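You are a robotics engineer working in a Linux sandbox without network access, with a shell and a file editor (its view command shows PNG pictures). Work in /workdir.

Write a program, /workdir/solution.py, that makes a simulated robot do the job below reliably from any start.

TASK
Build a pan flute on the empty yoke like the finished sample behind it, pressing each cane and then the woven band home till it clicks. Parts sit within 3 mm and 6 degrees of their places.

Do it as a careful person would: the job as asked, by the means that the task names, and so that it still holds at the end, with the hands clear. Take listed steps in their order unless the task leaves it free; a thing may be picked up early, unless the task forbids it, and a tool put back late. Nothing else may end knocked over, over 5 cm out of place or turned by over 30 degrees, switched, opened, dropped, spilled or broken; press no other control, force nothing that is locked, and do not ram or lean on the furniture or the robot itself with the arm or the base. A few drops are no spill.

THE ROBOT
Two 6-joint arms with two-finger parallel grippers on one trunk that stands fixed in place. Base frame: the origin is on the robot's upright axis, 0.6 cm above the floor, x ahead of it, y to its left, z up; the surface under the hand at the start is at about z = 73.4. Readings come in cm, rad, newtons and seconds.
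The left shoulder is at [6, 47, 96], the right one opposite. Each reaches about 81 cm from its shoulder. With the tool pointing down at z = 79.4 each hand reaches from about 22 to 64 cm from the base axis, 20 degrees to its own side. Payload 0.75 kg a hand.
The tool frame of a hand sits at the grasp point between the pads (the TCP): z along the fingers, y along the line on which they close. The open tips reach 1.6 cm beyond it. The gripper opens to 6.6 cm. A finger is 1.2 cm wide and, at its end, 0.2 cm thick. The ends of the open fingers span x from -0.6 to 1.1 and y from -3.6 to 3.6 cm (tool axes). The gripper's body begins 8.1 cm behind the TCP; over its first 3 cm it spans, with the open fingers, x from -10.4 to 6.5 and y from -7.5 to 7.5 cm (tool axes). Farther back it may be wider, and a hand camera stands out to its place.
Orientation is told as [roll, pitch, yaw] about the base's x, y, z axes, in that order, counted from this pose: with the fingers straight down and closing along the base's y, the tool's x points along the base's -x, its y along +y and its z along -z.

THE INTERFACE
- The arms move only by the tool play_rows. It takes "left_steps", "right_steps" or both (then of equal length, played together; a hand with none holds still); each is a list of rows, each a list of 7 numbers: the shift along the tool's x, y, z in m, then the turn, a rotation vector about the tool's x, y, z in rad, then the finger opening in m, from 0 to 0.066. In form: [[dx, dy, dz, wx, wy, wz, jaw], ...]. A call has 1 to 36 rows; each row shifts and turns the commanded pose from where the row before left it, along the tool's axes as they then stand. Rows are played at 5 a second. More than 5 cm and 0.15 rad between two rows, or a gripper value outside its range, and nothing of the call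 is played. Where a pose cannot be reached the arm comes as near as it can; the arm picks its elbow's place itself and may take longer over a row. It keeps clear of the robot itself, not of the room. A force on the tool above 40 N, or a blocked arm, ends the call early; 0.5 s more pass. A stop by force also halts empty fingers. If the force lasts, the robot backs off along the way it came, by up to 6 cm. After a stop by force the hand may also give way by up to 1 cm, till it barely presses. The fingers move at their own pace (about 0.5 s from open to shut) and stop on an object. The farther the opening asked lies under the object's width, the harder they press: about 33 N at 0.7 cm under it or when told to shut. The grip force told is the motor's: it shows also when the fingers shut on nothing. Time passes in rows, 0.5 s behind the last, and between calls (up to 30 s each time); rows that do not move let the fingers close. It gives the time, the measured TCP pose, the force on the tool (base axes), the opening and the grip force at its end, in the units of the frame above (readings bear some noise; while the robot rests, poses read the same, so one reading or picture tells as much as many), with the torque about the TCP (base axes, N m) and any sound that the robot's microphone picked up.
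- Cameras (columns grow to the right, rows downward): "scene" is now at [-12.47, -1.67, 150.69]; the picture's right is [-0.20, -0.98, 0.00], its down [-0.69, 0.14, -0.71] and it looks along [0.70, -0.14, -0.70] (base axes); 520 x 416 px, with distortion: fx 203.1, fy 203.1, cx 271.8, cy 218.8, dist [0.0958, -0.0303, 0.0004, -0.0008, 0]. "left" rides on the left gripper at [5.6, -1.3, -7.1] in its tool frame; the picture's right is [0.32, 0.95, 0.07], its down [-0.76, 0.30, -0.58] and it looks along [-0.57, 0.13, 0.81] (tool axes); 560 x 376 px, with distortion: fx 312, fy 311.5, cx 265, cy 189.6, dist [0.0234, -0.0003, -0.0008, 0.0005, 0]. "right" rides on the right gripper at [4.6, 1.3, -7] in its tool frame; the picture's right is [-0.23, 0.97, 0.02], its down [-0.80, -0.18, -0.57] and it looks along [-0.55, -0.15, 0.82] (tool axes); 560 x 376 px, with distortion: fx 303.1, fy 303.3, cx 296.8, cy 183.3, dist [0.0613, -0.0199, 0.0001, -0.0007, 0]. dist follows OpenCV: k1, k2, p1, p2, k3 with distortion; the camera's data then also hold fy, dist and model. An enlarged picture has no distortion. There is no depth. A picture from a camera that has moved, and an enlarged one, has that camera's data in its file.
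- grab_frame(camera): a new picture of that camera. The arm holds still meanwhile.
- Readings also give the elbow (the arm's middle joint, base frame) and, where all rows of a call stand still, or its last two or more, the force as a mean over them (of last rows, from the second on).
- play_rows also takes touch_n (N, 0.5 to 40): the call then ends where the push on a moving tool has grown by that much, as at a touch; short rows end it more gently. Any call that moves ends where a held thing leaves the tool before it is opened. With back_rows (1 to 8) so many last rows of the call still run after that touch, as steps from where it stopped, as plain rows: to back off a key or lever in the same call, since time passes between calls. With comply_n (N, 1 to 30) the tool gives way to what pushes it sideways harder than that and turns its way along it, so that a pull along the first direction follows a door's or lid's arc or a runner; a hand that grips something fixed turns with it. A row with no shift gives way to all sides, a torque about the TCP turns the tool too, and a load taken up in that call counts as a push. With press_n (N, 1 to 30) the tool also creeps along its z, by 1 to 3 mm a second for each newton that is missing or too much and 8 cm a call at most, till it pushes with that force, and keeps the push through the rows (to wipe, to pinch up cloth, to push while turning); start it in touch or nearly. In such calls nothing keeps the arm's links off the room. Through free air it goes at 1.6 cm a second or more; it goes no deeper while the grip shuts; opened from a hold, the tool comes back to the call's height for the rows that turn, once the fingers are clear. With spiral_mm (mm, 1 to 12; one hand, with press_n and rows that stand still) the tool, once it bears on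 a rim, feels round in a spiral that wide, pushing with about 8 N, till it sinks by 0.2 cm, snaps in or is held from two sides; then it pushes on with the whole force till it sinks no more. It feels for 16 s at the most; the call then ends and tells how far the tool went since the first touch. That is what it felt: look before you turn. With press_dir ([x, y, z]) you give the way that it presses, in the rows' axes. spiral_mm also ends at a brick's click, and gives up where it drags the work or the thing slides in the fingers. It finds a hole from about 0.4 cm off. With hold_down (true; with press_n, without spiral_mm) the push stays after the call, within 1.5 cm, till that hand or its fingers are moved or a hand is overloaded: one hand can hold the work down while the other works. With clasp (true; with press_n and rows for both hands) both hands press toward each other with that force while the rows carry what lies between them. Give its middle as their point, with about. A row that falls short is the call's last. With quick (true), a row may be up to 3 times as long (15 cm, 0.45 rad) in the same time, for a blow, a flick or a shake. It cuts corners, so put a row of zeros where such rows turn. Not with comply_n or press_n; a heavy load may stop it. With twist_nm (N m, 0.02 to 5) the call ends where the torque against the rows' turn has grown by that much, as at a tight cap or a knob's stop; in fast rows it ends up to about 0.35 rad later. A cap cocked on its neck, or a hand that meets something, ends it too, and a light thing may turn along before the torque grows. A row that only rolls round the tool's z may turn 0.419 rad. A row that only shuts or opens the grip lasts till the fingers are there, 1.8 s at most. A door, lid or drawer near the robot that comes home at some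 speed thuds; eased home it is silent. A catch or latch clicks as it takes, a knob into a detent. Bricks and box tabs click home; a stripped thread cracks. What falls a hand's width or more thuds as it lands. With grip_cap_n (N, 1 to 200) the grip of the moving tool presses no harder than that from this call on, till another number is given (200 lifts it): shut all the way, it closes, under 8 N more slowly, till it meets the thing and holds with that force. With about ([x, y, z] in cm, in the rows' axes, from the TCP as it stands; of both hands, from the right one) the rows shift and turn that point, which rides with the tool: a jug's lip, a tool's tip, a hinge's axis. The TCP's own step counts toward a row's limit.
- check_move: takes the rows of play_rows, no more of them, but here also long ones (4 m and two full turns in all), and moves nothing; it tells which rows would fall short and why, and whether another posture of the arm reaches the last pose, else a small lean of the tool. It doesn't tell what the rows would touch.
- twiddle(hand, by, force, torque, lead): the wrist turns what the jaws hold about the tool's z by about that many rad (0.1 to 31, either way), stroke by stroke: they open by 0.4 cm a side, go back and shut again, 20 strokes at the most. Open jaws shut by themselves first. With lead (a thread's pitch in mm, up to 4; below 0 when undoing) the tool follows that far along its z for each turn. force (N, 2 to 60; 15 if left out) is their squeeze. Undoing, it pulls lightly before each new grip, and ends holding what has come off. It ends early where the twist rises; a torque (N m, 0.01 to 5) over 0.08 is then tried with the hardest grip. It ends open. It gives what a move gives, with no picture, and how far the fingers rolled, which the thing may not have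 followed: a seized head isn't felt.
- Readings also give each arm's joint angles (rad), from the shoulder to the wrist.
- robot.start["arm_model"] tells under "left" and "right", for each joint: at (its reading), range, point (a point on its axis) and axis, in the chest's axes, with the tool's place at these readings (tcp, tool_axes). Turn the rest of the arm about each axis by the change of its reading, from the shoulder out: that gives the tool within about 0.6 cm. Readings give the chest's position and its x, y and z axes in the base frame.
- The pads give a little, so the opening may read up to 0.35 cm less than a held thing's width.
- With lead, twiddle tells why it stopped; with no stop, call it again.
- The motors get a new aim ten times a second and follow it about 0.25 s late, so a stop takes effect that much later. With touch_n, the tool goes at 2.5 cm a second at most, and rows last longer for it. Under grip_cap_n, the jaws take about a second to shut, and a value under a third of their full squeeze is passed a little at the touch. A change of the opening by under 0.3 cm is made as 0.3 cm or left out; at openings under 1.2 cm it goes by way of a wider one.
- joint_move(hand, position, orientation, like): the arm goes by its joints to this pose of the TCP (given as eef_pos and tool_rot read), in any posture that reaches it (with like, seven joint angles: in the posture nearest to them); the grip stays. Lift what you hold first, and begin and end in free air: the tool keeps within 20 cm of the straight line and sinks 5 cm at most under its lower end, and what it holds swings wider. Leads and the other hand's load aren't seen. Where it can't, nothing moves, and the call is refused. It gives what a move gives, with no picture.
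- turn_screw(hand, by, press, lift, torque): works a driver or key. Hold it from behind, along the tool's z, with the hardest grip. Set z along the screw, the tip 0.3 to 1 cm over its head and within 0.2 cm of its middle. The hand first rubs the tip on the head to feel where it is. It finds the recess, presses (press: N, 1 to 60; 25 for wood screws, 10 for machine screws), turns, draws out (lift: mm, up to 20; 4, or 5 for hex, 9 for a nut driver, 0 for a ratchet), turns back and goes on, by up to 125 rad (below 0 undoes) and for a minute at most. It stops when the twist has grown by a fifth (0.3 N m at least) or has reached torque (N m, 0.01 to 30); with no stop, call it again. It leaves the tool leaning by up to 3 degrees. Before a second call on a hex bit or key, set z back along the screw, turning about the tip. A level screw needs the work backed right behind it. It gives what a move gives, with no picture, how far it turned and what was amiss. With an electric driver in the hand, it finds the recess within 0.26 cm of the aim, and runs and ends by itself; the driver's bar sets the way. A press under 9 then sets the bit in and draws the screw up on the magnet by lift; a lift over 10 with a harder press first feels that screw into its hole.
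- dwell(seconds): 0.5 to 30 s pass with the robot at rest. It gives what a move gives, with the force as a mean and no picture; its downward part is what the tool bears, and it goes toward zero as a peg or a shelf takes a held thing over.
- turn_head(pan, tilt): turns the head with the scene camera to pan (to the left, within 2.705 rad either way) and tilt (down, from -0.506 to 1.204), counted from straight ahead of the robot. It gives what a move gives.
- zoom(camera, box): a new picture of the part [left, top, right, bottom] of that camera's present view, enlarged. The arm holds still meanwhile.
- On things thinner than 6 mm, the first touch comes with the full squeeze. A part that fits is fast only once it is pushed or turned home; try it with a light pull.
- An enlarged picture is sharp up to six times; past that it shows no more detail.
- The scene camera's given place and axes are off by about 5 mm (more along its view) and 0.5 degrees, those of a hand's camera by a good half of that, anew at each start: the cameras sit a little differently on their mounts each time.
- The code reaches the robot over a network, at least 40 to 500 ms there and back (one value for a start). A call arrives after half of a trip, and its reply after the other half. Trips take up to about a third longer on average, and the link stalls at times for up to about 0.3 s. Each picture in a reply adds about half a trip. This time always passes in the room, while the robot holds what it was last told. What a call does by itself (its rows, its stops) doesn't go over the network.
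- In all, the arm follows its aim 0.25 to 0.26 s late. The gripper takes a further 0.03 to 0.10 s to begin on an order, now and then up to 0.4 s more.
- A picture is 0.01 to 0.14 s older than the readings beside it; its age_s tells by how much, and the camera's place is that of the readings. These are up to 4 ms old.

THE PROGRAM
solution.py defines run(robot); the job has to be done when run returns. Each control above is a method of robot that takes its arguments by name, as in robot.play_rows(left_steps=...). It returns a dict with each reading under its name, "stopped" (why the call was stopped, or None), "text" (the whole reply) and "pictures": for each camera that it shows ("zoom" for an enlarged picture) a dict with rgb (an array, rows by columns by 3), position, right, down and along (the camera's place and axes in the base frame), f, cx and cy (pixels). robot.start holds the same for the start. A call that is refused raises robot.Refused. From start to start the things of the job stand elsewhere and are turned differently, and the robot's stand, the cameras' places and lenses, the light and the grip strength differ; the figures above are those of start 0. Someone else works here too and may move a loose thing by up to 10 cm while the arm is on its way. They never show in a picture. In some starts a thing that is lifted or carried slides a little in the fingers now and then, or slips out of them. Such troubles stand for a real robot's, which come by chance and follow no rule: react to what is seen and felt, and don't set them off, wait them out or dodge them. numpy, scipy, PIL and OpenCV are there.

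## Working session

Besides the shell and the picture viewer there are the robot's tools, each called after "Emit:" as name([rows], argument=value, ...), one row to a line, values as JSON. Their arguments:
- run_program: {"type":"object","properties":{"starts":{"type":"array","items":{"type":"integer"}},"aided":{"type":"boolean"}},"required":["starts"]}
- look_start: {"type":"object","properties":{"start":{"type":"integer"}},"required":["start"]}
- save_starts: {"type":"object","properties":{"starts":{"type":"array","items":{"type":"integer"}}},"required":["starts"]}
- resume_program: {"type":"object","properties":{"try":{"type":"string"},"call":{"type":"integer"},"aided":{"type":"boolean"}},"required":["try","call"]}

Start 0 reads:
clock: 0.0
left_eef_pos: [38.84, 15.15, 97.43]
left_tool_rot: [0.016, 0.016, -0.005]
left_force: [-0.2, -0.6, 0.1]
left_moment: [0.0, 0.03, -0.03]
left_grip_width: 6.59
left_gripper_force: 0.0
left_joint angles: [0.77, 0.375, 0.0, 1.34, 0.0, 1.45, 0.764]
left_elbow: [17.89, 35.49, 121.69]
right_eef_pos: [31.31, -16.35, 109.13]
right_tool_rot: [-0.015, 0.016, 0.005]
right_force: [-0.1, -0.1, -0.4]
right_moment: [-0.03, 0.0, -0.01]
right_grip_width: 6.59
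right_gripper_force: 0.0
right_joint angles: [0.88, 0.155, 0.0, 1.271, 0.002, 1.738, 0.873]
right_elbow: [12.7, -38.91, 124.69]
chest position: [-0.0, -0.0, 95.99]
chest axes: [[1.0, -0.0002, 0.0], [0.0002, 1.0, 0.0], [0.0, 0.0, 1.0]]
head pan, tilt: [-0.201, 0.78]
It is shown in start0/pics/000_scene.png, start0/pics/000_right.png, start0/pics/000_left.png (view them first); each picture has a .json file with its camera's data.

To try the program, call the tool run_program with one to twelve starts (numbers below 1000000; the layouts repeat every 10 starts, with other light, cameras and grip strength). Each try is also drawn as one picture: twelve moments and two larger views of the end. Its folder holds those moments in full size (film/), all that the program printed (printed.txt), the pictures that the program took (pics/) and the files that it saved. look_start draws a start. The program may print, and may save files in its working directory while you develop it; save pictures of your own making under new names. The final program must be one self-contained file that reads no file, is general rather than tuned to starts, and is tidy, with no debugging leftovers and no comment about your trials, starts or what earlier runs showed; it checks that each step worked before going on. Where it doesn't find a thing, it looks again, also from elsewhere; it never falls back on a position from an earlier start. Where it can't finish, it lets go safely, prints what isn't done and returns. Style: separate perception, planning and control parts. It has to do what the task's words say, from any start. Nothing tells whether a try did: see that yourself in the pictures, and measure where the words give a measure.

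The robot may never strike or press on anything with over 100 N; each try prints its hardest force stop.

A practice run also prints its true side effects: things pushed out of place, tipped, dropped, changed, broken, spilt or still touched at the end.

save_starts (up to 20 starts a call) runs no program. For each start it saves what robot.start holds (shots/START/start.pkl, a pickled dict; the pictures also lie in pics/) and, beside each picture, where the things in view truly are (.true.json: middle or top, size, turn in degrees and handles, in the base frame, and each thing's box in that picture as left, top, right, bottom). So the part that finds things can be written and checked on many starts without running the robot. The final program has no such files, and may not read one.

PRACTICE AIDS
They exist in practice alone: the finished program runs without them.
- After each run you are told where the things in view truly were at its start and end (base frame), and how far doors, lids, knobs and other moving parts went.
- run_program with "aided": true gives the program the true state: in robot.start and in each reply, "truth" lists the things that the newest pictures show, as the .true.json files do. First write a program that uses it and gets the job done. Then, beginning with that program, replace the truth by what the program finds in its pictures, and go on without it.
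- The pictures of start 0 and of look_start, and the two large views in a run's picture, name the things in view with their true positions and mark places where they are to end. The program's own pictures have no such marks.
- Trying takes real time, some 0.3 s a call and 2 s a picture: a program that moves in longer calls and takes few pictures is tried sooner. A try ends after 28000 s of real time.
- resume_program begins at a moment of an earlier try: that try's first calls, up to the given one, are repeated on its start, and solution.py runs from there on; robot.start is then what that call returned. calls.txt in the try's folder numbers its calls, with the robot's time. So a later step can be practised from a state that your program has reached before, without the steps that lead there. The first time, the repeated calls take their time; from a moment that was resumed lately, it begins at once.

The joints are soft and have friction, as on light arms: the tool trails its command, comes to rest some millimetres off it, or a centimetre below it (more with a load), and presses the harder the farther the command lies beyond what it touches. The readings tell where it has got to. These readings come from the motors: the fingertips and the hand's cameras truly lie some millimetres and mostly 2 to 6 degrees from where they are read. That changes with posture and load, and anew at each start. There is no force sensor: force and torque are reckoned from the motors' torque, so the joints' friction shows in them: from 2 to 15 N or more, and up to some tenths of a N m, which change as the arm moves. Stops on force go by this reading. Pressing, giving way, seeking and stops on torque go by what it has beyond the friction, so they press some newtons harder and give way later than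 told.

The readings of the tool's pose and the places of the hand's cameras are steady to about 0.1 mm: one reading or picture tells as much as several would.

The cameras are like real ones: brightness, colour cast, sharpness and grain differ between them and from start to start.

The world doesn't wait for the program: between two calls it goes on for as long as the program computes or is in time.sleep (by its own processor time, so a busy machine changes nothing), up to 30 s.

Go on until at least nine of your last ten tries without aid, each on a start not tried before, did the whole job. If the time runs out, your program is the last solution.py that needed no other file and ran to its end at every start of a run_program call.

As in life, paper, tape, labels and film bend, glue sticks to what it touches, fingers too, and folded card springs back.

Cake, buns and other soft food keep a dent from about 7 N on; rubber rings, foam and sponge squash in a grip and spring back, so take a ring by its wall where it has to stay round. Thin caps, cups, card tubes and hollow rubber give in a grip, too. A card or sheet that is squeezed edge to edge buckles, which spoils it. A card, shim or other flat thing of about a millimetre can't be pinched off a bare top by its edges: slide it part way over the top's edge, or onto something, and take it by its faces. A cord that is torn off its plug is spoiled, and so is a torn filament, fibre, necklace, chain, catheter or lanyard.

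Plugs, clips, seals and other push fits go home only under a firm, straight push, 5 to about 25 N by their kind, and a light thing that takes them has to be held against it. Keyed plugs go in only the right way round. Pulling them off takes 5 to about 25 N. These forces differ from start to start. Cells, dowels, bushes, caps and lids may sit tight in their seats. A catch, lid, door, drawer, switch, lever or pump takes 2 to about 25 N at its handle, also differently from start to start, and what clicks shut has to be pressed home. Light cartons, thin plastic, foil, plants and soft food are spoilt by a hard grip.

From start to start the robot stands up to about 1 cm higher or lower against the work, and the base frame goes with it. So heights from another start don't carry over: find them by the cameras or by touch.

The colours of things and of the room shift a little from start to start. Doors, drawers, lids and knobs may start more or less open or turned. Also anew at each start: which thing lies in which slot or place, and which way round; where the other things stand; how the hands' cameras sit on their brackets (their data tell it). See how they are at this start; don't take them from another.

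```bash
cd /workdir; ls -laR . | head -50; for f in start0/pics/*.json; do echo $f; cat $f; echo; done; nproc; free -g; python3 -c "import cv2, scipy, numpy; print(cv2.__version__, scipy.__version__, numpy.__version__)"
```

```text
.:
total 16
drwxr-xr-x  4 agent agent 4096 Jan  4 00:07 .
drwxr-xr-x 22 root  root  4096 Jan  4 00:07 ..
drwxr-xr-x  2 agent agent 4096 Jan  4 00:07 pics
drwxr-xr-x  3 agent agent 4096 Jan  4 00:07 start0

./pics:
total 8
drwxr-xr-x 2 agent agent 4096 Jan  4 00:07 .
drwxr-xr-x 4 agent agent 4096 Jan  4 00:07 ..

./start0:
total 12
drwxr-xr-x 3 agent agent 4096 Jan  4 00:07 .
drwxr-xr-x 4 agent agent 4096 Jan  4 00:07 ..
drwxr-xr-x 2 agent agent 4096 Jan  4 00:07 pics

./start0/pics:
total 884
drwxr-xr-x 2 agent agent   4096 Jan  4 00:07 .
drwxr-xr-x 3 agent agent   4096 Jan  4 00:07 ..
-rw-r--r-- 1 agent agent    276 Jan  1  1970 000_left.json
-rw-r--r-- 1 agent agent 246636 Jan  1  1970 000_left.png
-rw-r--r-- 1 agent agent    277 Jan  1  1970 000_right.json
-rw-r--r-- 1 agent agent 315015 Jan  1  1970 000_right.png
-rw-r--r-- 1 agent agent    275 Jan  1  1970 000_scene.json
-rw-r--r-- 1 agent agent 316091 Jan  1  1970 000_scene.png
start0/pics/000_left.json
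{"position": [33.38, 13.73, 104.68], "right": [-0.3122, 0.9489, -0.0462], "down": [0.7717, 0.2817, 0.5702], "along": [0.5541, 0.1424, -0.8202], "f": 312.0, "cx": 265.0, "cy": 189.6, "fy": 311.5, "dist": [0.0234, -0.0003, -0.0008, 0.0005, 0], "model": "radial", "age_s": 0.041}
start0/pics/000_right.json
{"position": [26.85, -14.91, 116.12], "right": [0.2282, 0.9729, -0.0364], "down": [0.8103, -0.169, 0.5611], "along": [0.5397, -0.1576, -0.8269], "f": 303.1, "cx": 296.8, "cy": 183.3, "fy": 303.3, "dist": [0.0613, -0.0199, 0.0001, -0.0007, 0], "model": "radial", "age_s": 0.035}
start0/pics/000_scene.json
{"position": [-12.47, -1.67, 150.69], "right": [-0.1988, -0.98, 0.0], "down": [-0.6897, 0.1399, -0.7105], "along": [0.6963, -0.1412, -0.7037], "f": 203.1, "cx": 271.8, "cy": 218.8, "fy": 203.1, "dist": [0.0958, -0.0303, 0.0004, -0.0008, 0], "model": "radial", "age_s": 0.018}
2
               total        used        free      shared  buff/cache   available
Mem:               3           0           3           0           0           3
Swap:              0           0           0
4.12.0 1.16.1 2.3.5
```

View /workdir/start0/pics/000_scene.png

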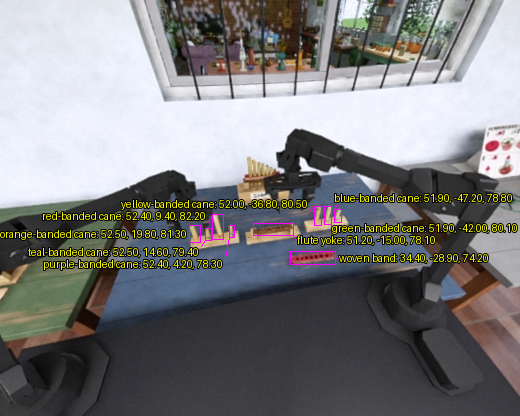

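View /workdir/start0/pics/000_right.png

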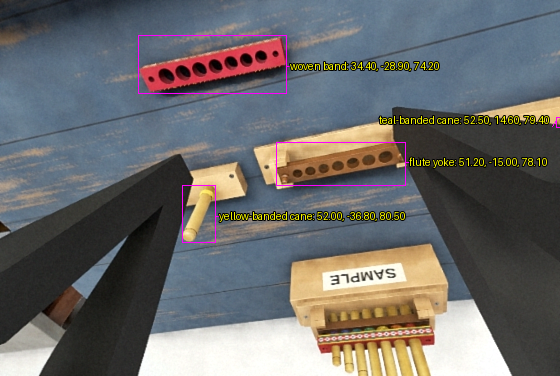

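View /workdir/start0/pics/000_left.png

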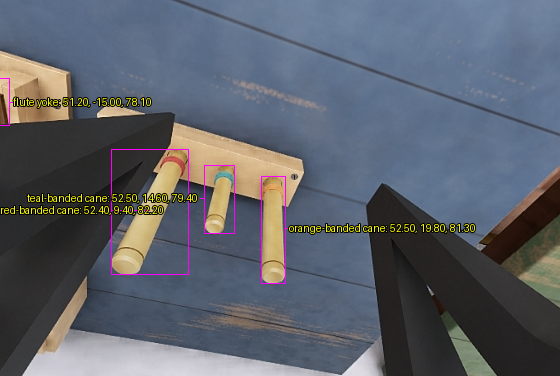

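Emit:
save_starts(starts=[0,1,2,3,4,5,6,7,8,9,10,11,12,13,14,15,16,17,18,19])

```text
shots/0: start.pkl, pics/000_scene.true.json, pics/000_right.true.json, pics/000_left.true.json
shots/1: start.pkl, pics/000_scene.true.json, pics/000_right.true.json, pics/000_left.true.json
shots/2: start.pkl, pics/000_scene.true.json, pics/000_right.true.json, pics/000_left.true.json
shots/3: start.pkl, pics/000_scene.true.json, pics/000_right.true.json, pics/000_left.true.json
shots/4: start.pkl, pics/000_scene.true.json, pics/000_right.true.json, pics/000_left.true.json
shots/5: start.pkl, pics/000_scene.true.json, pics/000_right.true.json, pics/000_left.true.json
shots/6: start.pkl, pics/000_scene.true.json, pics/000_right.true.json, pics/000_left.true.json
shots/7: start.pkl, pics/000_scene.true.json, pics/000_right.true.json, pics/000_left.true.json
shots/8: start.pkl, pics/000_scene.true.json, pics/000_right.true.json, pics/000_left.true.json
shots/9: start.pkl, pics/000_scene.true.json, pics/000_right.true.json, pics/000_left.true.json
shots/10: start.pkl, pics/000_scene.true.json, pics/000_right.true.json, pics/000_left.true.json
shots/11: start.pkl, pics/000_scene.true.json, pics/000_right.true.json, pics/000_left.true.json
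shots/12: start.pkl, pics/000_scene.true.json, pics/000_right.true.json, pics/000_left.true.json
shots/13: start.pkl, pics/000_scene.true.json, pics/000_right.true.json, pics/000_left.true.json
shots/14: start.pkl, pics/000_scene.true.json, pics/000_right.true.json, pics/000_left.true.json
shots/15: start.pkl, pics/000_scene.true.json, pics/000_right.true.json, pics/000_left.true.json
shots/16: start.pkl, pics/000_scene.true.json, pics/000_right.true.json, pics/000_left.true.json
shots/17: start.pkl, pics/000_scene.true.json, pics/000_right.true.json, pics/000_left.true.json
shots/18: start.pkl, pics/000_scene.true.json, pics/000_right.true.json, pics/000_left.true.json
shots/19: start.pkl, pics/000_scene.true.json, pics/000_right.true.json, pics/000_left.true.json
```

```bash
cd /workdir; ls shots/0 shots/0/pics; cat shots/0/pics/000_scene.true.json; echo; python3 -c "
import pickle
d=pickle.load(open('shots/0/start.pkl','rb'))
for k,v in d.items():
    if k=='pictures':
        for c,p in v.items():
            print(c,{kk:(vv if kk!='rgb' else vv.shape) for kk,vv in p.items()})
    else: print(k,repr(v))
"
```

```text
shots/0:
pics
start.pkl

shots/0/pics:
000_left.json
000_left.png
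000_left.true.json
000_right.json
000_right.png
000_right.true.json
000_scene.json
000_scene.png
000_scene.true.json
{"time_s": 0.0, "things": [{"name": "red-banded cane", "centre": [52.4, 9.4, 82.2], "size": [2.3, 2.3, 16.5], "yaw": -91.0, "tilt": 0, "foot_top_z": [73.9, 90.4], "box": [212, 214, 223, 239]}, {"name": "orange-banded cane", "centre": [52.5, 19.8, 81.3], "size": [2.2, 2.2, 14.7], "yaw": -91.0, "tilt": 0, "foot_top_z": [73.9, 88.6], "box": [189, 225, 200, 242]}, {"name": "yellow-banded cane", "centre": [52.0, -36.8, 80.5], "size": [2.1, 2.1, 13.1], "yaw": -91.0, "tilt": 0, "foot_top_z": [73.9, 87.0], "box": [314, 206, 321, 225]}, {"name": "green-banded cane", "centre": [51.9, -42.0, 80.1], "size": [2.0, 2.0, 12.3], "yaw": -91.0, "tilt": 0, "foot_top_z": [73.9, 86.2], "box": [324, 206, 331, 224]}, {"name": "teal-banded cane", "centre": [52.5, 14.6, 79.4], "size": [1.9, 1.9, 11.0], "yaw": -91.0, "tilt": 0, "foot_top_z": [73.9, 84.9], "box": [205, 228, 211, 240]}, {"name": "blue-banded cane", "centre": [51.9, -47.2, 78.8], "size": [1.9, 1.9, 9.8], "yaw": -91.0, "tilt": 0, "foot_top_z": [73.9, 83.7], "box": [334, 209, 341, 222]}, {"name": "purple-banded cane", "centre": [52.4, 4.2, 78.3], "size": [1.8, 1.8, 8.7], "yaw": -91.0, "tilt": 0, "foot_top_z": [73.9, 82.6], "box": [229, 225, 234, 237]}, {"name": "woven band", "centre": [34.4, -28.9, 74.2], "size": [19.0, 3.0, 1.6], "yaw": 87.0, "tilt": 0, "foot_top_z": [73.4, 75.0], "box": [290, 251, 335, 264]}, {"name": "flute yoke", "centre": [51.2, -15.0, 78.1], "size": [19.0, 3.0, 3.2], "yaw": -91.0, "tilt": 0, "foot_top_z": [76.5, 79.7], "box": [253, 223, 293, 235]}]}
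stopped None
text 'clock: 0.0\nleft_eef_pos: [38.84, 15.15, 97.43]\nleft_tool_rot: [0.016, 0.016, -0.005]\nleft_force: [-0.2, -0.6, 0.1]\nleft_moment: [0.0, 0.03, -0.03]\nleft_grip_width: 6.59\nleft_gripper_force: 0.0\nleft_joint angles: [0.77, 0.375, 0.0, 1.34, 0.0, 1.45, 0.764]\nleft_elbow: [17.89, 35.49, 121.69]\nright_eef_pos: [31.31, -16.35, 109.13]\nright_tool_rot: [-0.015, 0.016, 0.005]\nright_force: [-0.1, -0.1, -0.4]\nright_moment: [-0.03, 0.0, -0.01]\nright_grip_width: 6.59\nright_gripper_force: 0.0\nright_joint angles: [0.88, 0.155, 0.0, 1.271, 0.002, 1.738, 0.873]\nright_elbow: [12.7, -38.91, 124.69]\nchest position: [-0.0, -0.0, 95.99]\nchest axes: [[1.0, -0.0002, 0.0], [0.0002, 1.0, 0.0], [0.0, 0.0, 1.0]]\nhead pan, tilt: [-0.201, 0.78]'
clock 0.0
left_eef_pos [38.84, 15.15, 97.43]
left_tool_rot [0.016, 0.016, -0.005]
left_force [-0.2, -0.6, 0.1]
left_moment [0.0, 0.03, -0.03]
left_grip_width 6.59
left_gripper_force 0.0
left_joint angles [0.77, 0.375, 0.0, 1.34, 0.0, 1.45, 0.764]
left_elbow [17.89, 35.49, 121.69]
right_eef_pos [31.31, -16.35, 109.13]
right_tool_rot [-0.015, 0.016, 0.005]
right_force [-0.1, -0.1, -0.4]
right_moment [-0.03, 0.0, -0.01]
right_grip_width 6.59
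right_gripper_force 0.0
right_joint angles [0.88, 0.155, 0.0, 1.271, 0.002, 1.738, 0.873]
right_elbow [12.7, -38.91, 124.69]
chest position [-0.0, -0.0, 95.99]
chest axes [[1.0, -0.0002, 0.0], [0.0002, 1.0, 0.0], [0.0, 0.0, 1.0]]
head pan, tilt [-0.201, 0.78]
scene {'position': array([-12.47,  -1.67, 150.69]), 'right': array([-0.1988, -0.98  ,  0.    ]), 'down': array([-0.6897,  0.1399, -0.7105]), 'along': array([ 0.6963, -0.1412, -0.7037]), 'f': 203.1, 'cx': 271.8, 'cy': 218.8, 'fy': 203.1, 'dist': array([ 0.0958, -0.0303,  0.0004, -0.0008,  0.    ]), 'model': 'radial', 'age_s': 0.018, 'rgb': (416, 520, 3)}
right {'position': array([ 26.85, -14.91, 116.12]), 'right': array([ 0.2282,  0.9729, -0.0364]), 'down': array([ 0.8103, -0.169 ,  0.5611]), 'along': array([ 0.5397, -0.1576, -0.8269]), 'f': 303.1, 'cx': 296.8, 'cy': 183.3, 'fy': 303.3, 'dist': array([ 0.0613, -0.0199,  0.0001, -0.0007,  0.    ]), 'model': 'radial', 'age_s': 0.035, 'rgb': (376, 560, 3)}
left {'position': array([ 33.38,  13.73, 104.68]), 'right': array([-0.3122,  0.9489, -0.0462]), 'down': array([0.7717, 0.2817, 0.5702]), 'along': array([ 0.5541,  0.1424, -0.8202]), 'f': 312.0, 'cx': 265.0, 'cy': 189.6, 'fy': 311.5, 'dist': array([ 0.0234, -0.0003, -0.0008,  0.0005,  0.    ]), 'model': 'radial', 'age_s': 0.041, 'rgb': (376, 560, 3)}
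arm_model {'left': {'at': [0.77021, 0.37507, 0.0, 1.34006, 0.00017, 1.44967, 0.76445], 'range': [[-3.05433, 3.05433], [-1.81514, 1.22173], [0.0, 0.0], [0.03491, 3.10669], [-3.05433, 3.05433], [-1.8326, 2.19911], [-3.05433, 3.05433]], 'point': [[6.0, 47.0, -4.81], [6.0, 47.0, 0.0], [6.0, 47.0, 0.0], [17.87, 35.49, 25.73], [32.07, 21.71, 22.85], [39.17, 14.82, 21.41], [39.0, 14.99, 10.94]], 'axis': [[0.0, 0.0, -1.0], [0.6963, 0.7178, 0.0], [0.0, 0.0, 0.0], [0.6963, 0.7178, 0.0], [-0.7103, 0.689, 0.144], [0.6963, 0.7178, -0.0002], [0.0169, -0.0161, 0.9997]], 'slides': [False, False, False, False, False, False, False], 'tcp': [38.84, 15.14, 1.44], 'tool_axes': [[-0.9999, 0.0048, 0.0162], [0.0051, 0.9999, 0.016], [-0.0161, 0.0161, -0.9997]]}, 'right': {'at': [0.87895, 0.15481, 0.0, 1.27008, 0.00262, 1.7387, 0.87354], 'range': [[-3.05433, 3.05433], [-1.81514, 1.22173], [0.0, 0.0], [0.03491, 3.10669], [-3.05433, 3.05433], [-1.8326, 2.19911], [-3.05433, 3.05433]], 'point': [[6.0, -47.0, -4.8], [6.0, -47.0, 0.0], [6.0, -47.0, 0.0], [12.71, -38.91, 28.72], [25.33, -23.67, 31.63], [31.64, -16.05, 33.08], [31.47, -16.21, 22.61]], 'axis': [[0.0, 0.0, 1.0], [-0.7701, 0.6379, 0.0], [0.0, 0.0, 0.0], [-0.7701, 0.6379, 0.0], [0.6312, 0.7619, 0.1453], [-0.7703, 0.6376, 0.0025], [-0.016, -0.0154, -0.9998]], 'slides': [False, False, False, False, False, False, False], 'tcp': [31.33, -16.36, 13.11], 'tool_axes': [[-0.9999, -0.005, 0.0153], [-0.0053, 0.9999, -0.0153], [-0.0152, -0.0154, -0.9998]]}}
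```

```bash
cd /workdir; python3 -c "
import json,pickle
for s in range(20):
    d=pickle.load(open(f'shots/{s}/start.pkl','rb'))
    print('---',s,d['left_eef_pos'],d['right_eef_pos'],d['head pan, tilt'],d['pictures']['scene']['position'],d['pictures']['scene']['f'], d['pictures']['scene']['rgb'].shape, d['pictures']['left']['f'],d['pictures']['right']['f'], d['chest position'])
    T={}
    for c in ['scene','left','right']:
        for t in json.load(open(f'shots/{s}/pics/000_{c}.true.json'))['things']: T[t['name']]=t
    for n,t in T.items(): print('  ',n,t['centre'],t['size'],t['yaw'],t['tilt'],t['foot_top_z'], {k:v for k,v in t.items() if k not in ('name','centre','size','yaw','tilt','foot_top_z','box')})
"
```

```text
--- 0 [38.84, 15.15, 97.43] [31.31, -16.35, 109.13] [-0.201, 0.78] [-12.47  -1.67 150.69] 203.1 (416, 520, 3) 312.0 303.1 [-0.0, -0.0, 95.99]
   red-banded cane [52.4, 9.4, 82.2] [2.3, 2.3, 16.5] -91.0 0 [73.9, 90.4] {}
   orange-banded cane [52.5, 19.8, 81.3] [2.2, 2.2, 14.7] -91.0 0 [73.9, 88.6] {}
   yellow-banded cane [52.0, -36.8, 80.5] [2.1, 2.1, 13.1] -91.0 0 [73.9, 87.0] {}
   green-banded cane [51.9, -42.0, 80.1] [2.0, 2.0, 12.3] -91.0 0 [73.9, 86.2] {}
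   teal-banded cane [52.5, 14.6, 79.4] [1.9, 1.9, 11.0] -91.0 0 [73.9, 84.9] {}
   blue-banded cane [51.9, -47.2, 78.8] [1.9, 1.9, 9.8] -91.0 0 [73.9, 83.7] {}
   purple-banded cane [52.4, 4.2, 78.3] [1.8, 1.8, 8.7] -91.0 0 [73.9, 82.6] {}
   woven band [34.4, -28.9, 74.2] [19.0, 3.0, 1.6] 87.0 0 [73.4, 75.0] {}
   flute yoke [51.2, -15.0, 78.1] [19.0, 3.0, 3.2] -91.0 0 [76.5, 79.7] {}
--- 1 [34.99, 4.63, 100.27] [33.31, -25.25, 109.98] [-0.068, 1.018] [-13.67  -0.48 148.86] 205.6 (416, 520, 3) 286.9 285.4 [-0.0, -0.01, 95.99]
   red-banded cane [54.2, -40.6, 82.3] [2.3, 2.3, 16.5] -89.0 0 [74.0, 90.5] {}
   orange-banded cane [53.0, 10.8, 81.4] [2.2, 2.2, 14.7] -89.0 0 [74.0, 88.7] {}
   yellow-banded cane [52.7, 21.2, 80.6] [2.1, 2.1, 13.1] -89.0 0 [74.0, 87.1] {}
   green-banded cane [54.1, -35.4, 80.2] [2.0, 2.0, 12.3] -89.0 0 [74.0, 86.3] {}
   teal-banded cane [53.1, 5.6, 79.5] [1.9, 1.9, 11.0] -89.0 0 [74.0, 85.0] {}
   blue-banded cane [52.9, 16.0, 78.9] [1.9, 1.9, 9.8] -89.0 0 [74.0, 83.8] {}
   purple-banded cane [54.3, -45.8, 78.4] [1.8, 1.8, 8.7] -89.0 0 [74.0, 82.7] {}
   woven band [41.9, -25.1, 74.3] [19.0, 3.0, 1.6] -70.0 0 [73.5, 75.1] {}
   flute yoke [52.6, -13.6, 78.2] [19.0, 3.0, 3.2] -89.0 0 [76.6, 79.8] {}
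--- 2 [33.29, 11.75, 97.56] [35.12, -22.63, 105.65] [-0.105, 0.817] [-12.53  -0.86 150.38] 185.3 (416, 520, 3) 262.3 269.4 [-0.0, -0.01, 96.0]
   red-banded cane [53.9, 7.0, 82.2] [2.3, 2.3, 16.5] -88.0 0 [74.0, 90.5] {}
   orange-banded cane [55.8, -44.3, 81.3] [2.2, 2.2, 14.7] -88.0 0 [74.0, 88.7] {}
   yellow-banded cane [53.5, 17.4, 80.5] [2.1, 2.1, 13.1] -88.0 0 [74.0, 87.1] {}
   green-banded cane [54.1, 1.8, 80.1] [2.0, 2.0, 12.3] -88.0 0 [74.0, 86.3] {}
   teal-banded cane [55.6, -39.1, 79.5] [1.9, 1.9, 11.0] -88.0 0 [74.0, 85.0] {}
   blue-banded cane [56.0, -49.5, 78.9] [1.9, 1.9, 9.8] -88.0 0 [74.0, 83.8] {}
   purple-banded cane [53.7, 12.2, 78.3] [1.8, 1.8, 8.7] -88.0 0 [74.0, 82.7] {}
   woven band [35.0, -27.3, 74.3] [19.0, 3.0, 1.6] -77.0 0 [73.5, 75.1] {}
   flute yoke [53.8, -17.4, 78.2] [19.0, 3.0, 3.2] -88.0 0 [76.6, 79.8] {}
--- 3 [33.05, 12.55, 101.21] [27.55, -8.77, 105.34] [-0.059, 0.803] [-12.42  -0.49 150.5 ] 269.0 (416, 520, 3) 266.6 311.6 [-0.0, -0.01, 95.98]
   red-banded cane [54.1, -19.5, 82.7] [2.3, 2.3, 16.5] -90.0 0 [74.4, 90.9] {}
   orange-banded cane [53.8, 26.7, 81.8] [2.2, 2.2, 14.7] -90.0 0 [74.4, 89.1] {}
   yellow-banded cane [53.8, 37.1, 81.0] [2.1, 2.1, 13.1] -90.0 0 [74.4, 87.5] {}
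   green-banded cane [54.1, -24.7, 80.6] [2.0, 2.0, 12.3] -90.0 0 [74.4, 86.7] {}
   teal-banded cane [53.9, 21.5, 79.9] [1.9, 1.9, 11.0] -90.0 0 [74.4, 85.4] {}
   blue-banded cane [53.8, 31.9, 79.3] [1.9, 1.9, 9.8] -90.0 0 [74.4, 84.2] {}
   purple-banded cane [54.1, -29.9, 78.8] [1.8, 1.8, 8.7] -90.0 0 [74.4, 83.1] {}
   woven band [42.4, -23.7, 74.7] [19.0, 3.0, 1.6] -90.0 0 [73.9, 75.5] {}
   flute yoke [53.0, 2.3, 78.6] [19.0, 3.0, 3.2] -90.0 0 [77.0, 80.2] {}
--- 4 [41.31, 76.86, 97.42] [31.28, -72.87, 97.29] [-0.093, 0.674] [-11.86  -0.82 151.62] 210.6 (416, 520, 3) 294.6 252.6 [-0.01, 0.02, 95.99]
   red-banded cane [56.6, -26.5, 82.9] [2.3, 2.3, 16.5] -89.0 0 [74.6, 91.1] {}
   orange-banded cane [55.8, 24.8, 82.0] [2.2, 2.2, 14.7] -89.0 0 [74.6, 89.3] {}
   yellow-banded cane [56.7, -31.7, 81.2] [2.1, 2.1, 13.1] -89.0 0 [74.6, 87.7] {}
   green-banded cane [55.9, 14.5, 80.8] [2.0, 2.0, 12.3] -89.0 0 [74.6, 86.9] {}
   teal-banded cane [55.9, 19.6, 80.1] [1.9, 1.9, 11.0] -89.0 0 [74.6, 85.6] {}
   blue-banded cane [56.7, -36.9, 79.5] [1.9, 1.9, 9.8] -89.0 0 [74.6, 84.4] {}
   purple-banded cane [55.7, 30.0, 79.0] [1.8, 1.8, 8.7] -89.0 0 [74.6, 83.3] {}
   woven band [45.6, -17.7, 74.9] [19.0, 3.0, 1.6] -53.0 0 [74.1, 75.7] {}
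   comb frame [57.5, 108.8, 79.9] [2.2, 14.4, 9.2] -89.0 0 [75.3, 84.5] {}
   foundation frame [57.5, 103.8, 79.9] [2.2, 14.4, 9.2] -89.0 0 [75.3, 84.5] {}
   crown board [39.8, 106.0, 75.3] [20.8, 14.4, 2.4] -89.0 0 [74.1, 76.5] {}
--- 5 [32.83, 12.98, 101.47] [33.7, -70.4, 103.41] [0.093, 0.798] [-12.41   0.77 150.55] 254.2 (416, 520, 3) 259.7 296.1 [-0.0, -0.01, 96.0]
   red-banded cane [56.6, 25.1, 81.8] [2.3, 2.3, 16.5] -90.0 0 [73.5, 90.0] {}
   orange-banded cane [56.5, 35.5, 80.9] [2.2, 2.2, 14.7] -90.0 0 [73.5, 88.2] {}
   yellow-banded cane [56.5, 30.3, 80.1] [2.1, 2.1, 13.1] -90.0 0 [73.5, 86.6] {}
   green-banded cane [56.5, 40.7, 79.7] [2.0, 2.0, 12.3] -90.0 0 [73.5, 85.8] {}
   teal-banded cane [56.7, -21.1, 79.0] [1.9, 1.9, 11.0] -90.0 0 [73.5, 84.5] {}
   blue-banded cane [56.7, -15.9, 78.4] [1.9, 1.9, 9.8] -90.0 0 [73.5, 83.3] {}
   purple-banded cane [56.7, -26.3, 77.9] [1.8, 1.8, 8.7] -90.0 0 [73.5, 82.2] {}
   woven band [34.3, -8.1, 73.8] [19.0, 3.0, 1.6] -131.0 0 [73.0, 74.6] {}
   flute yoke [55.6, 5.9, 77.7] [19.0, 3.0, 3.2] -90.0 0 [76.1, 79.3] {}
--- 6 [32.8, 71.6, 107.03] [32.16, -14.51, 103.84] [-0.145, 0.771] [-12.35  -1.22 150.77] 243.4 (416, 520, 3) 273.0 260.0 [0.01, 0.01, 96.02]
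   red-banded cane [57.1, 15.9, 83.1] [2.3, 2.3, 16.5] -88.0 0 [74.9, 91.4] {}
   orange-banded cane [58.6, -35.5, 82.2] [2.2, 2.2, 14.7] -88.0 0 [74.9, 89.6] {}
   yellow-banded cane [56.9, 21.1, 81.4] [2.1, 2.1, 13.1] -88.0 0 [74.9, 88.0] {}
   green-banded cane [58.4, -30.3, 81.0] [2.0, 2.0, 12.3] -88.0 0 [74.9, 87.2] {}
   teal-banded cane [57.2, 10.7, 80.4] [1.9, 1.9, 11.0] -88.0 0 [74.9, 85.9] {}
   blue-banded cane [56.8, 26.1, 79.8] [1.9, 1.9, 9.8] -86.0 0 [74.9, 84.7] {}
   purple-banded cane [58.7, -40.7, 79.2] [1.8, 1.8, 8.7] -88.0 0 [74.9, 83.6] {}
   woven band [49.7, -28.7, 75.2] [19.0, 3.0, 1.6] -102.0 0 [74.4, 76.0] {}
   flute yoke [56.8, -8.5, 79.1] [19.0, 3.0, 3.2] -88.0 0 [77.5, 80.7] {}
   crown board [39.9, 102.0, 75.6] [20.8, 14.4, 2.4] -88.0 0 [74.4, 76.8] {}
--- 7 [32.46, 14.1, 105.38] [33.33, -11.49, 103.54] [-0.267, 0.595] [-11.88  -2.41 152.33] 212.6 (416, 520, 3) 255.1 302.8 [0.0, -0.01, 96.0]
   red-banded cane [54.0, 7.9, 83.4] [2.3, 2.3, 16.5] -88.0 0 [75.1, 91.6] {}
   orange-banded cane [55.4, -38.3, 82.5] [2.2, 2.2, 14.7] -88.0 0 [75.1, 89.8] {}
   yellow-banded cane [54.1, 2.7, 81.7] [2.1, 2.1, 13.1] -88.0 0 [75.1, 88.2] {}
   green-banded cane [55.8, -48.7, 81.3] [2.0, 2.0, 12.3] -88.0 0 [75.1, 87.4] {}
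   teal-banded cane [53.8, 13.1, 80.6] [1.9, 1.9, 11.0] -88.0 0 [75.1, 86.1] {}
   blue-banded cane [55.6, -43.5, 80.0] [1.9, 1.9, 9.8] -88.0 0 [75.1, 84.9] {}
   purple-banded cane [53.6, 18.3, 79.5] [1.8, 1.8, 8.7] -88.0 0 [75.1, 83.8] {}
   woven band [45.4, -26.0, 75.4] [19.0, 3.0, 1.6] -88.0 0 [74.6, 76.2] {}
   flute yoke [53.7, -16.5, 79.3] [19.0, 3.0, 3.2] -88.0 0 [77.7, 80.9] {}
--- 8 [37.85, 25.83, 101.06] [33.11, -12.07, 101.37] [-0.026, 0.883] [-12.84  -0.2  149.86] 239.6 (416, 520, 3) 279.3 267.0 [0.0, -0.0, 96.0]
   red-banded cane [57.0, -29.5, 82.3] [2.3, 2.3, 16.5] -85.0 0 [74.0, 90.5] {}
   orange-banded cane [51.4, 32.1, 81.4] [2.2, 2.2, 14.7] -85.0 0 [74.0, 88.7] {}
   yellow-banded cane [51.9, 26.9, 80.6] [2.1, 2.1, 13.1] -85.0 0 [74.0, 87.1] {}
   green-banded cane [56.6, -24.3, 80.2] [2.0, 2.0, 12.3] -85.0 0 [74.0, 86.3] {}
   teal-banded cane [52.4, 21.7, 79.5] [1.9, 1.9, 11.0] -85.0 0 [74.0, 85.0] {}
   blue-banded cane [57.5, -34.7, 78.9] [1.9, 1.9, 9.8] -85.0 0 [74.0, 83.8] {}
   purple-banded cane [52.9, 16.5, 78.4] [1.8, 1.8, 8.7] -85.0 0 [74.0, 82.7] {}
   woven band [41.5, -13.3, 74.3] [19.0, 3.0, 1.6] -110.0 0 [73.5, 75.1] {}
   flute yoke [53.6, -2.7, 78.2] [19.0, 3.0, 3.2] -85.0 0 [76.6, 79.8] {}
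--- 9 [36.56, 66.32, 97.27] [27.69, -76.2, 107.73] [-0.002, 0.923] [-1.3060e+01 -2.0000e-02  1.4954e+02] 197.6 (416, 520, 3) 300.8 238.3 [-0.02, 0.01, 96.0]
   red-banded cane [60.4, -27.7, 82.7] [2.3, 2.3, 16.5] -87.0 0 [74.5, 91.0] {}
   orange-banded cane [57.4, 23.7, 81.8] [2.2, 2.2, 14.7] -87.0 0 [74.5, 89.2] {}
   yellow-banded cane [60.7, -32.8, 81.0] [2.1, 2.1, 13.1] -87.0 0 [74.5, 87.6] {}
   green-banded cane [56.8, 34.0, 80.6] [2.0, 2.0, 12.3] -87.0 0 [74.5, 86.8] {}
   teal-banded cane [57.1, 28.8, 80.0] [1.9, 1.9, 11.0] -87.0 0 [74.5, 85.5] {}
   blue-banded cane [57.7, 18.5, 79.4] [1.9, 1.9, 9.8] -87.0 0 [74.5, 84.3] {}
   purple-banded cane [60.1, -22.5, 78.8] [1.8, 1.8, 8.7] -87.0 0 [74.5, 83.2] {}
   woven band [49.6, -25.1, 74.8] [19.0, 3.0, 1.6] -88.0 0 [74.0, 75.6] {}
--- 10 [32.44, 14.07, 104.95] [31.33, -16.33, 106.31] [-0.059, 0.78] [-12.31  -0.49 150.69] 220.8 (416, 520, 3) 261.2 269.7 [0.01, 0.0, 95.99]
   red-banded cane [52.4, 9.4, 81.9] [2.3, 2.3, 16.5] -91.0 0 [73.6, 90.1] {}
   orange-banded cane [52.5, 19.8, 81.0] [2.2, 2.2, 14.7] -91.0 0 [73.6, 88.3] {}
   yellow-banded cane [52.0, -36.8, 80.2] [2.1, 2.1, 13.1] -91.0 0 [73.6, 86.7] {}
   green-banded cane [51.9, -42.0, 79.8] [2.0, 2.0, 12.3] -91.0 0 [73.6, 85.9] {}
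   teal-banded cane [52.5, 14.6, 79.1] [1.9, 1.9, 11.0] -91.0 0 [73.6, 84.6] {}
   blue-banded cane [51.9, -47.2, 78.5] [1.9, 1.9, 9.8] -91.0 0 [73.6, 83.4] {}
   purple-banded cane [52.4, 4.2, 78.0] [1.8, 1.8, 8.7] -91.0 0 [73.6, 82.3] {}
   woven band [34.4, -28.9, 73.9] [19.0, 3.0, 1.6] 87.0 0 [73.1, 74.7] {}
   flute yoke [51.2, -15.0, 77.8] [19.0, 3.0, 3.2] -91.0 0 [76.2, 79.4] {}
--- 11 [38.1, 63.66, 97.57] [34.8, -28.18, 101.77] [-0.169, 0.881] [-12.93  -1.33 149.87] 234.6 (416, 520, 3) 284.7 266.3 [-0.02, 0.01, 96.02]
   red-banded cane [54.2, -40.6, 83.1] [2.3, 2.3, 16.5] -89.0 0 [74.9, 91.4] {}
   orange-banded cane [53.0, 10.8, 82.2] [2.2, 2.2, 14.7] -89.0 0 [74.9, 89.6] {}
   yellow-banded cane [52.7, 21.2, 81.4] [2.1, 2.1, 13.1] -89.0 0 [74.9, 88.0] {}
   green-banded cane [54.1, -35.4, 81.0] [2.0, 2.0, 12.3] -89.0 0 [74.9, 87.2] {}
   teal-banded cane [53.1, 5.6, 80.4] [1.9, 1.9, 11.0] -89.0 0 [74.9, 85.9] {}
   blue-banded cane [52.9, 16.0, 79.8] [1.9, 1.9, 9.8] -89.0 0 [74.9, 84.7] {}
   purple-banded cane [54.3, -45.8, 79.2] [1.8, 1.8, 8.7] -89.0 0 [74.9, 83.6] {}
   woven band [41.9, -25.1, 75.2] [19.0, 3.0, 1.6] -70.0 0 [74.4, 76.0] {}
   flute yoke [52.6, -13.6, 79.1] [19.0, 3.0, 3.2] -89.0 0 [77.5, 80.7] {}
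   comb frame [53.9, 100.0, 80.2] [2.2, 14.4, 9.2] -89.0 0 [75.6, 84.8] {}
   foundation frame [54.0, 95.0, 80.2] [2.2, 14.4, 9.2] -89.0 0 [75.6, 84.8] {}
   crown board [36.2, 97.0, 75.6] [20.8, 14.4, 2.4] -89.0 0 [74.4, 76.8] {}
--- 12 [38.61, 15.84, 98.04] [25.88, -13.08, 110.28] [-0.244, 0.803] [-12.64  -2.01 150.51] 239.9 (416, 520, 3) 301.6 241.3 [0.01, -0.02, 96.0]
   red-banded cane [53.9, 7.0, 82.7] [2.3, 2.3, 16.5] -88.0 0 [74.5, 91.0] {}
   orange-banded cane [55.8, -44.3, 81.8] [2.2, 2.2, 14.7] -88.0 0 [74.5, 89.2] {}
   yellow-banded cane [53.5, 17.4, 81.0] [2.1, 2.1, 13.1] -88.0 0 [74.5, 87.6] {}
   green-banded cane [54.1, 1.8, 80.6] [2.0, 2.0, 12.3] -88.0 0 [74.5, 86.8] {}
   teal-banded cane [55.6, -39.1, 80.0] [1.9, 1.9, 11.0] -88.0 0 [74.5, 85.5] {}
   blue-banded cane [56.0, -49.5, 79.4] [1.9, 1.9, 9.8] -88.0 0 [74.5, 84.3] {}
   purple-banded cane [53.7, 12.2, 78.8] [1.8, 1.8, 8.7] -88.0 0 [74.5, 83.2] {}
   woven band [35.0, -27.3, 74.8] [19.0, 3.0, 1.6] -77.0 0 [74.0, 75.6] {}
   flute yoke [53.8, -17.4, 78.7] [19.0, 3.0, 3.2] -88.0 0 [77.1, 80.3] {}
--- 13 [31.47, 72.72, 99.94] [33.73, -10.35, 103.98] [-0.126, 0.674] [-11.9   -1.11 151.63] 196.6 (416, 520, 3) 272.2 303.9 [-0.01, -0.01, 96.01]
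   red-banded cane [54.1, -19.5, 83.3] [2.3, 2.3, 16.5] -90.0 0 [75.0, 91.5] {}
   orange-banded cane [53.8, 26.7, 82.4] [2.2, 2.2, 14.7] -90.0 0 [75.0, 89.7] {}
   yellow-banded cane [53.8, 37.1, 81.6] [2.1, 2.1, 13.1] -90.0 0 [75.0, 88.1] {}
   green-banded cane [54.1, -24.7, 81.2] [2.0, 2.0, 12.3] -90.0 0 [75.0, 87.3] {}
   teal-banded cane [53.9, 21.5, 80.5] [1.9, 1.9, 11.0] -90.0 0 [75.0, 86.0] {}
   blue-banded cane [53.8, 31.9, 79.9] [1.9, 1.9, 9.8] -90.0 0 [75.0, 84.8] {}
   purple-banded cane [54.1, -29.9, 79.4] [1.8, 1.8, 8.7] -90.0 0 [75.0, 83.7] {}
   woven band [42.4, -23.7, 75.3] [19.0, 3.0, 1.6] -90.0 0 [74.5, 76.1] {}
   flute yoke [53.0, 2.3, 79.2] [19.0, 3.0, 3.2] -90.0 0 [77.6, 80.8] {}
--- 14 [35.43, 68.22, 104.57] [29.38, -74.84, 106.43] [-0.278, 0.853] [-12.97  -2.2  150.1 ] 192.0 (416, 520, 3) 293.1 271.6 [-0.02, 0.01, 96.01]
   red-banded cane [61.7, -31.5, 82.0] [2.3, 2.3, 16.5] -89.0 0 [73.8, 90.3] {}
   orange-banded cane [60.8, 19.9, 81.1] [2.2, 2.2, 14.7] -89.0 0 [73.8, 88.5] {}
   yellow-banded cane [61.7, -36.7, 80.3] [2.1, 2.1, 13.1] -89.0 0 [73.8, 86.9] {}
   green-banded cane [61.0, 9.5, 79.9] [2.0, 2.0, 12.3] -89.0 0 [73.8, 86.1] {}
   teal-banded cane [60.9, 14.7, 79.3] [1.9, 1.9, 11.0] -89.0 0 [73.8, 84.8] {}
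   blue-banded cane [61.8, -41.8, 78.7] [1.9, 1.9, 9.8] -89.0 0 [73.8, 83.6] {}
   purple-banded cane [60.8, 25.1, 78.1] [1.8, 1.8, 8.7] -89.0 0 [73.8, 82.5] {}
   woven band [50.7, -22.6, 74.1] [19.0, 3.0, 1.6] -53.0 0 [73.3, 74.9] {}
--- 15 [35.4, 68.04, 96.8] [39.5, -24.38, 102.87] [-0.122, 0.937] [-13.2   -0.91 149.44] 258.0 (416, 520, 3) 263.4 277.2 [-0.01, -0.0, 95.98]
   red-banded cane [56.6, 15.1, 82.7] [2.3, 2.3, 16.5] -90.0 0 [74.4, 90.9] {}
   orange-banded cane [56.6, 25.5, 81.8] [2.2, 2.2, 14.7] -90.0 0 [74.4, 89.1] {}
   yellow-banded cane [56.6, 20.3, 81.0] [2.1, 2.1, 13.1] -90.0 0 [74.4, 87.5] {}
   green-banded cane [56.5, 30.7, 80.6] [2.0, 2.0, 12.3] -90.0 0 [74.4, 86.7] {}
   teal-banded cane [56.7, -31.1, 79.9] [1.9, 1.9, 11.0] -90.0 0 [74.4, 85.4] {}
   blue-banded cane [56.7, -25.9, 79.3] [1.9, 1.9, 9.8] -90.0 0 [74.4, 84.2] {}
   purple-banded cane [56.7, -36.3, 78.8] [1.8, 1.8, 8.7] -90.0 0 [74.4, 83.1] {}
   woven band [34.4, -18.1, 74.7] [19.0, 3.0, 1.6] -131.0 0 [73.9, 75.5] {}
   flute yoke [55.6, -4.1, 78.6] [19.0, 3.0, 3.2] -90.0 0 [77.0, 80.2] {}
   comb frame [59.4, 99.4, 79.7] [2.2, 14.4, 9.2] -90.0 0 [75.1, 84.3] {}
--- 16 [32.8, 71.58, 105.88] [31.55, -15.89, 105.61] [-0.131, 0.895] [-12.97  -1.01 149.76] 194.4 (416, 520, 3) 284.5 265.3 [0.01, 0.0, 96.0]
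   red-banded cane [57.1, 15.9, 82.1] [2.3, 2.3, 16.5] -88.0 0 [73.9, 90.4] {}
   orange-banded cane [58.6, -35.5, 81.2] [2.2, 2.2, 14.7] -88.0 0 [73.9, 88.6] {}
   yellow-banded cane [56.9, 21.1, 80.4] [2.1, 2.1, 13.1] -88.0 0 [73.9, 87.0] {}
   green-banded cane [58.4, -30.3, 80.0] [2.0, 2.0, 12.3] -88.0 0 [73.9, 86.2] {}
   teal-banded cane [57.2, 10.7, 79.4] [1.9, 1.9, 11.0] -88.0 0 [73.9, 84.9] {}
   blue-banded cane [56.8, 26.1, 78.8] [1.9, 1.9, 9.8] -86.0 0 [73.9, 83.7] {}
   purple-banded cane [58.7, -40.7, 78.2] [1.8, 1.8, 8.7] -88.0 0 [73.9, 82.6] {}
   woven band [49.7, -28.7, 74.2] [19.0, 3.0, 1.6] -102.0 0 [73.4, 75.0] {}
   flute yoke [56.8, -8.5, 78.1] [19.0, 3.0, 3.2] -88.0 0 [76.5, 79.7] {}
   comb frame [57.8, 95.0, 79.2] [2.2, 14.4, 9.2] -88.0 0 [74.6, 83.8] {}
   crown board [39.9, 102.0, 74.6] [20.8, 14.4, 2.4] -88.0 0 [73.4, 75.8] {}
--- 17 [31.54, 16.14, 109.47] [34.71, -69.03, 97.83] [-0.258, 0.728] [-12.34  -2.21 151.15] 212.5 (416, 520, 3) 258.2 260.4 [-0.02, 0.01, 96.0]
   red-banded cane [54.0, 7.9, 82.6] [2.3, 2.3, 16.5] -88.0 0 [74.4, 90.9] {}
   orange-banded cane [55.4, -38.3, 81.7] [2.2, 2.2, 14.7] -88.0 0 [74.4, 89.1] {}
   yellow-banded cane [54.1, 2.7, 80.9] [2.1, 2.1, 13.1] -88.0 0 [74.4, 87.5] {}
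   green-banded cane [55.8, -48.7, 80.5] [2.0, 2.0, 12.3] -88.0 0 [74.4, 86.7] {}
   teal-banded cane [53.8, 13.1, 79.9] [1.9, 1.9, 11.0] -88.0 0 [74.4, 85.4] {}
   blue-banded cane [55.6, -43.5, 79.3] [1.9, 1.9, 9.8] -88.0 0 [74.4, 84.2] {}
   purple-banded cane [53.6, 18.3, 78.7] [1.8, 1.8, 8.7] -88.0 0 [74.4, 83.1] {}
   woven band [45.4, -26.0, 74.7] [19.0, 3.0, 1.6] -88.0 0 [73.9, 75.5] {}
--- 18 [41.98, 76.55, 97.84] [35.69, -21.65, 102.09] [-0.068, 0.878] [-12.82  -0.54 149.89] 254.4 (416, 520, 3) 290.3 280.9 [-0.01, 0.01, 96.01]
   red-banded cane [57.9, -39.4, 83.4] [2.3, 2.3, 16.5] -85.0 0 [75.1, 91.6] {}
   orange-banded cane [52.3, 22.1, 82.5] [2.2, 2.2, 14.7] -85.0 0 [75.1, 89.8] {}
   yellow-banded cane [52.8, 16.9, 81.7] [2.1, 2.1, 13.1] -85.0 0 [75.1, 88.2] {}
   green-banded cane [57.5, -34.3, 81.3] [2.0, 2.0, 12.3] -85.0 0 [75.1, 87.4] {}
   teal-banded cane [53.3, 11.7, 80.6] [1.9, 1.9, 11.0] -85.0 0 [75.1, 86.1] {}
   blue-banded cane [58.4, -44.6, 80.0] [1.9, 1.9, 9.8] -85.0 0 [75.1, 84.9] {}
   purple-banded cane [53.8, 6.6, 79.5] [1.8, 1.8, 8.7] -85.0 0 [75.1, 83.8] {}
   woven band [42.4, -23.3, 75.4] [19.0, 3.0, 1.6] -110.0 0 [74.6, 76.2] {}
   comb frame [48.2, 100.8, 80.4] [2.2, 14.4, 9.2] -85.0 0 [75.8, 85.0] {}
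   foundation frame [48.7, 95.8, 80.4] [2.2, 14.4, 9.2] -85.0 0 [75.8, 85.0] {}
   flute yoke [54.5, -12.6, 79.3] [19.0, 3.0, 3.2] -85.0 0 [77.7, 80.9] {}
   crown board [30.8, 96.7, 75.8] [20.8, 14.4, 2.4] -85.0 0 [74.6, 77.0] {}
--- 19 [36.58, 66.35, 99.73] [32.88, -25.87, 111.36] [0.127, 0.892] [-12.94   0.98 149.79] 218.9 (416, 520, 3) 247.7 266.5 [-0.0, 0.0, 96.0]
   red-banded cane [60.4, -27.7, 83.0] [2.3, 2.3, 16.5] -87.0 0 [74.8, 91.3] {}
   orange-banded cane [57.4, 23.7, 82.1] [2.2, 2.2, 14.7] -87.0 0 [74.8, 89.5] {}
   yellow-banded cane [60.7, -32.8, 81.3] [2.1, 2.1, 13.1] -87.0 0 [74.8, 87.9] {}
   green-banded cane [56.8, 34.0, 80.9] [2.0, 2.0, 12.3] -87.0 0 [74.8, 87.1] {}
   teal-banded cane [57.1, 28.8, 80.3] [1.9, 1.9, 11.0] -87.0 0 [74.8, 85.8] {}
   blue-banded cane [57.7, 18.5, 79.7] [1.9, 1.9, 9.8] -87.0 0 [74.8, 84.6] {}
   purple-banded cane [60.1, -22.5, 79.1] [1.8, 1.8, 8.7] -87.0 0 [74.8, 83.5] {}
   woven band [49.6, -25.1, 75.1] [19.0, 3.0, 1.6] -88.0 0 [74.3, 75.9] {}
```

```bash
cd /workdir; mkdir -p dev; python3 -c "
import pickle,numpy as np
from PIL import Image
for cam in ['scene','left','right']:
    ims=[pickle.load(open(f'shots/{s}/start.pkl','rb'))['pictures'][cam]['rgb'] for s in range(12)]
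    Image.fromarray(np.vstack([np.hstack(ims[i*3:i*3+3]) for i in range(4)])).save(f'dev/m_{cam}.png')
"
```

```text
(no output)
```

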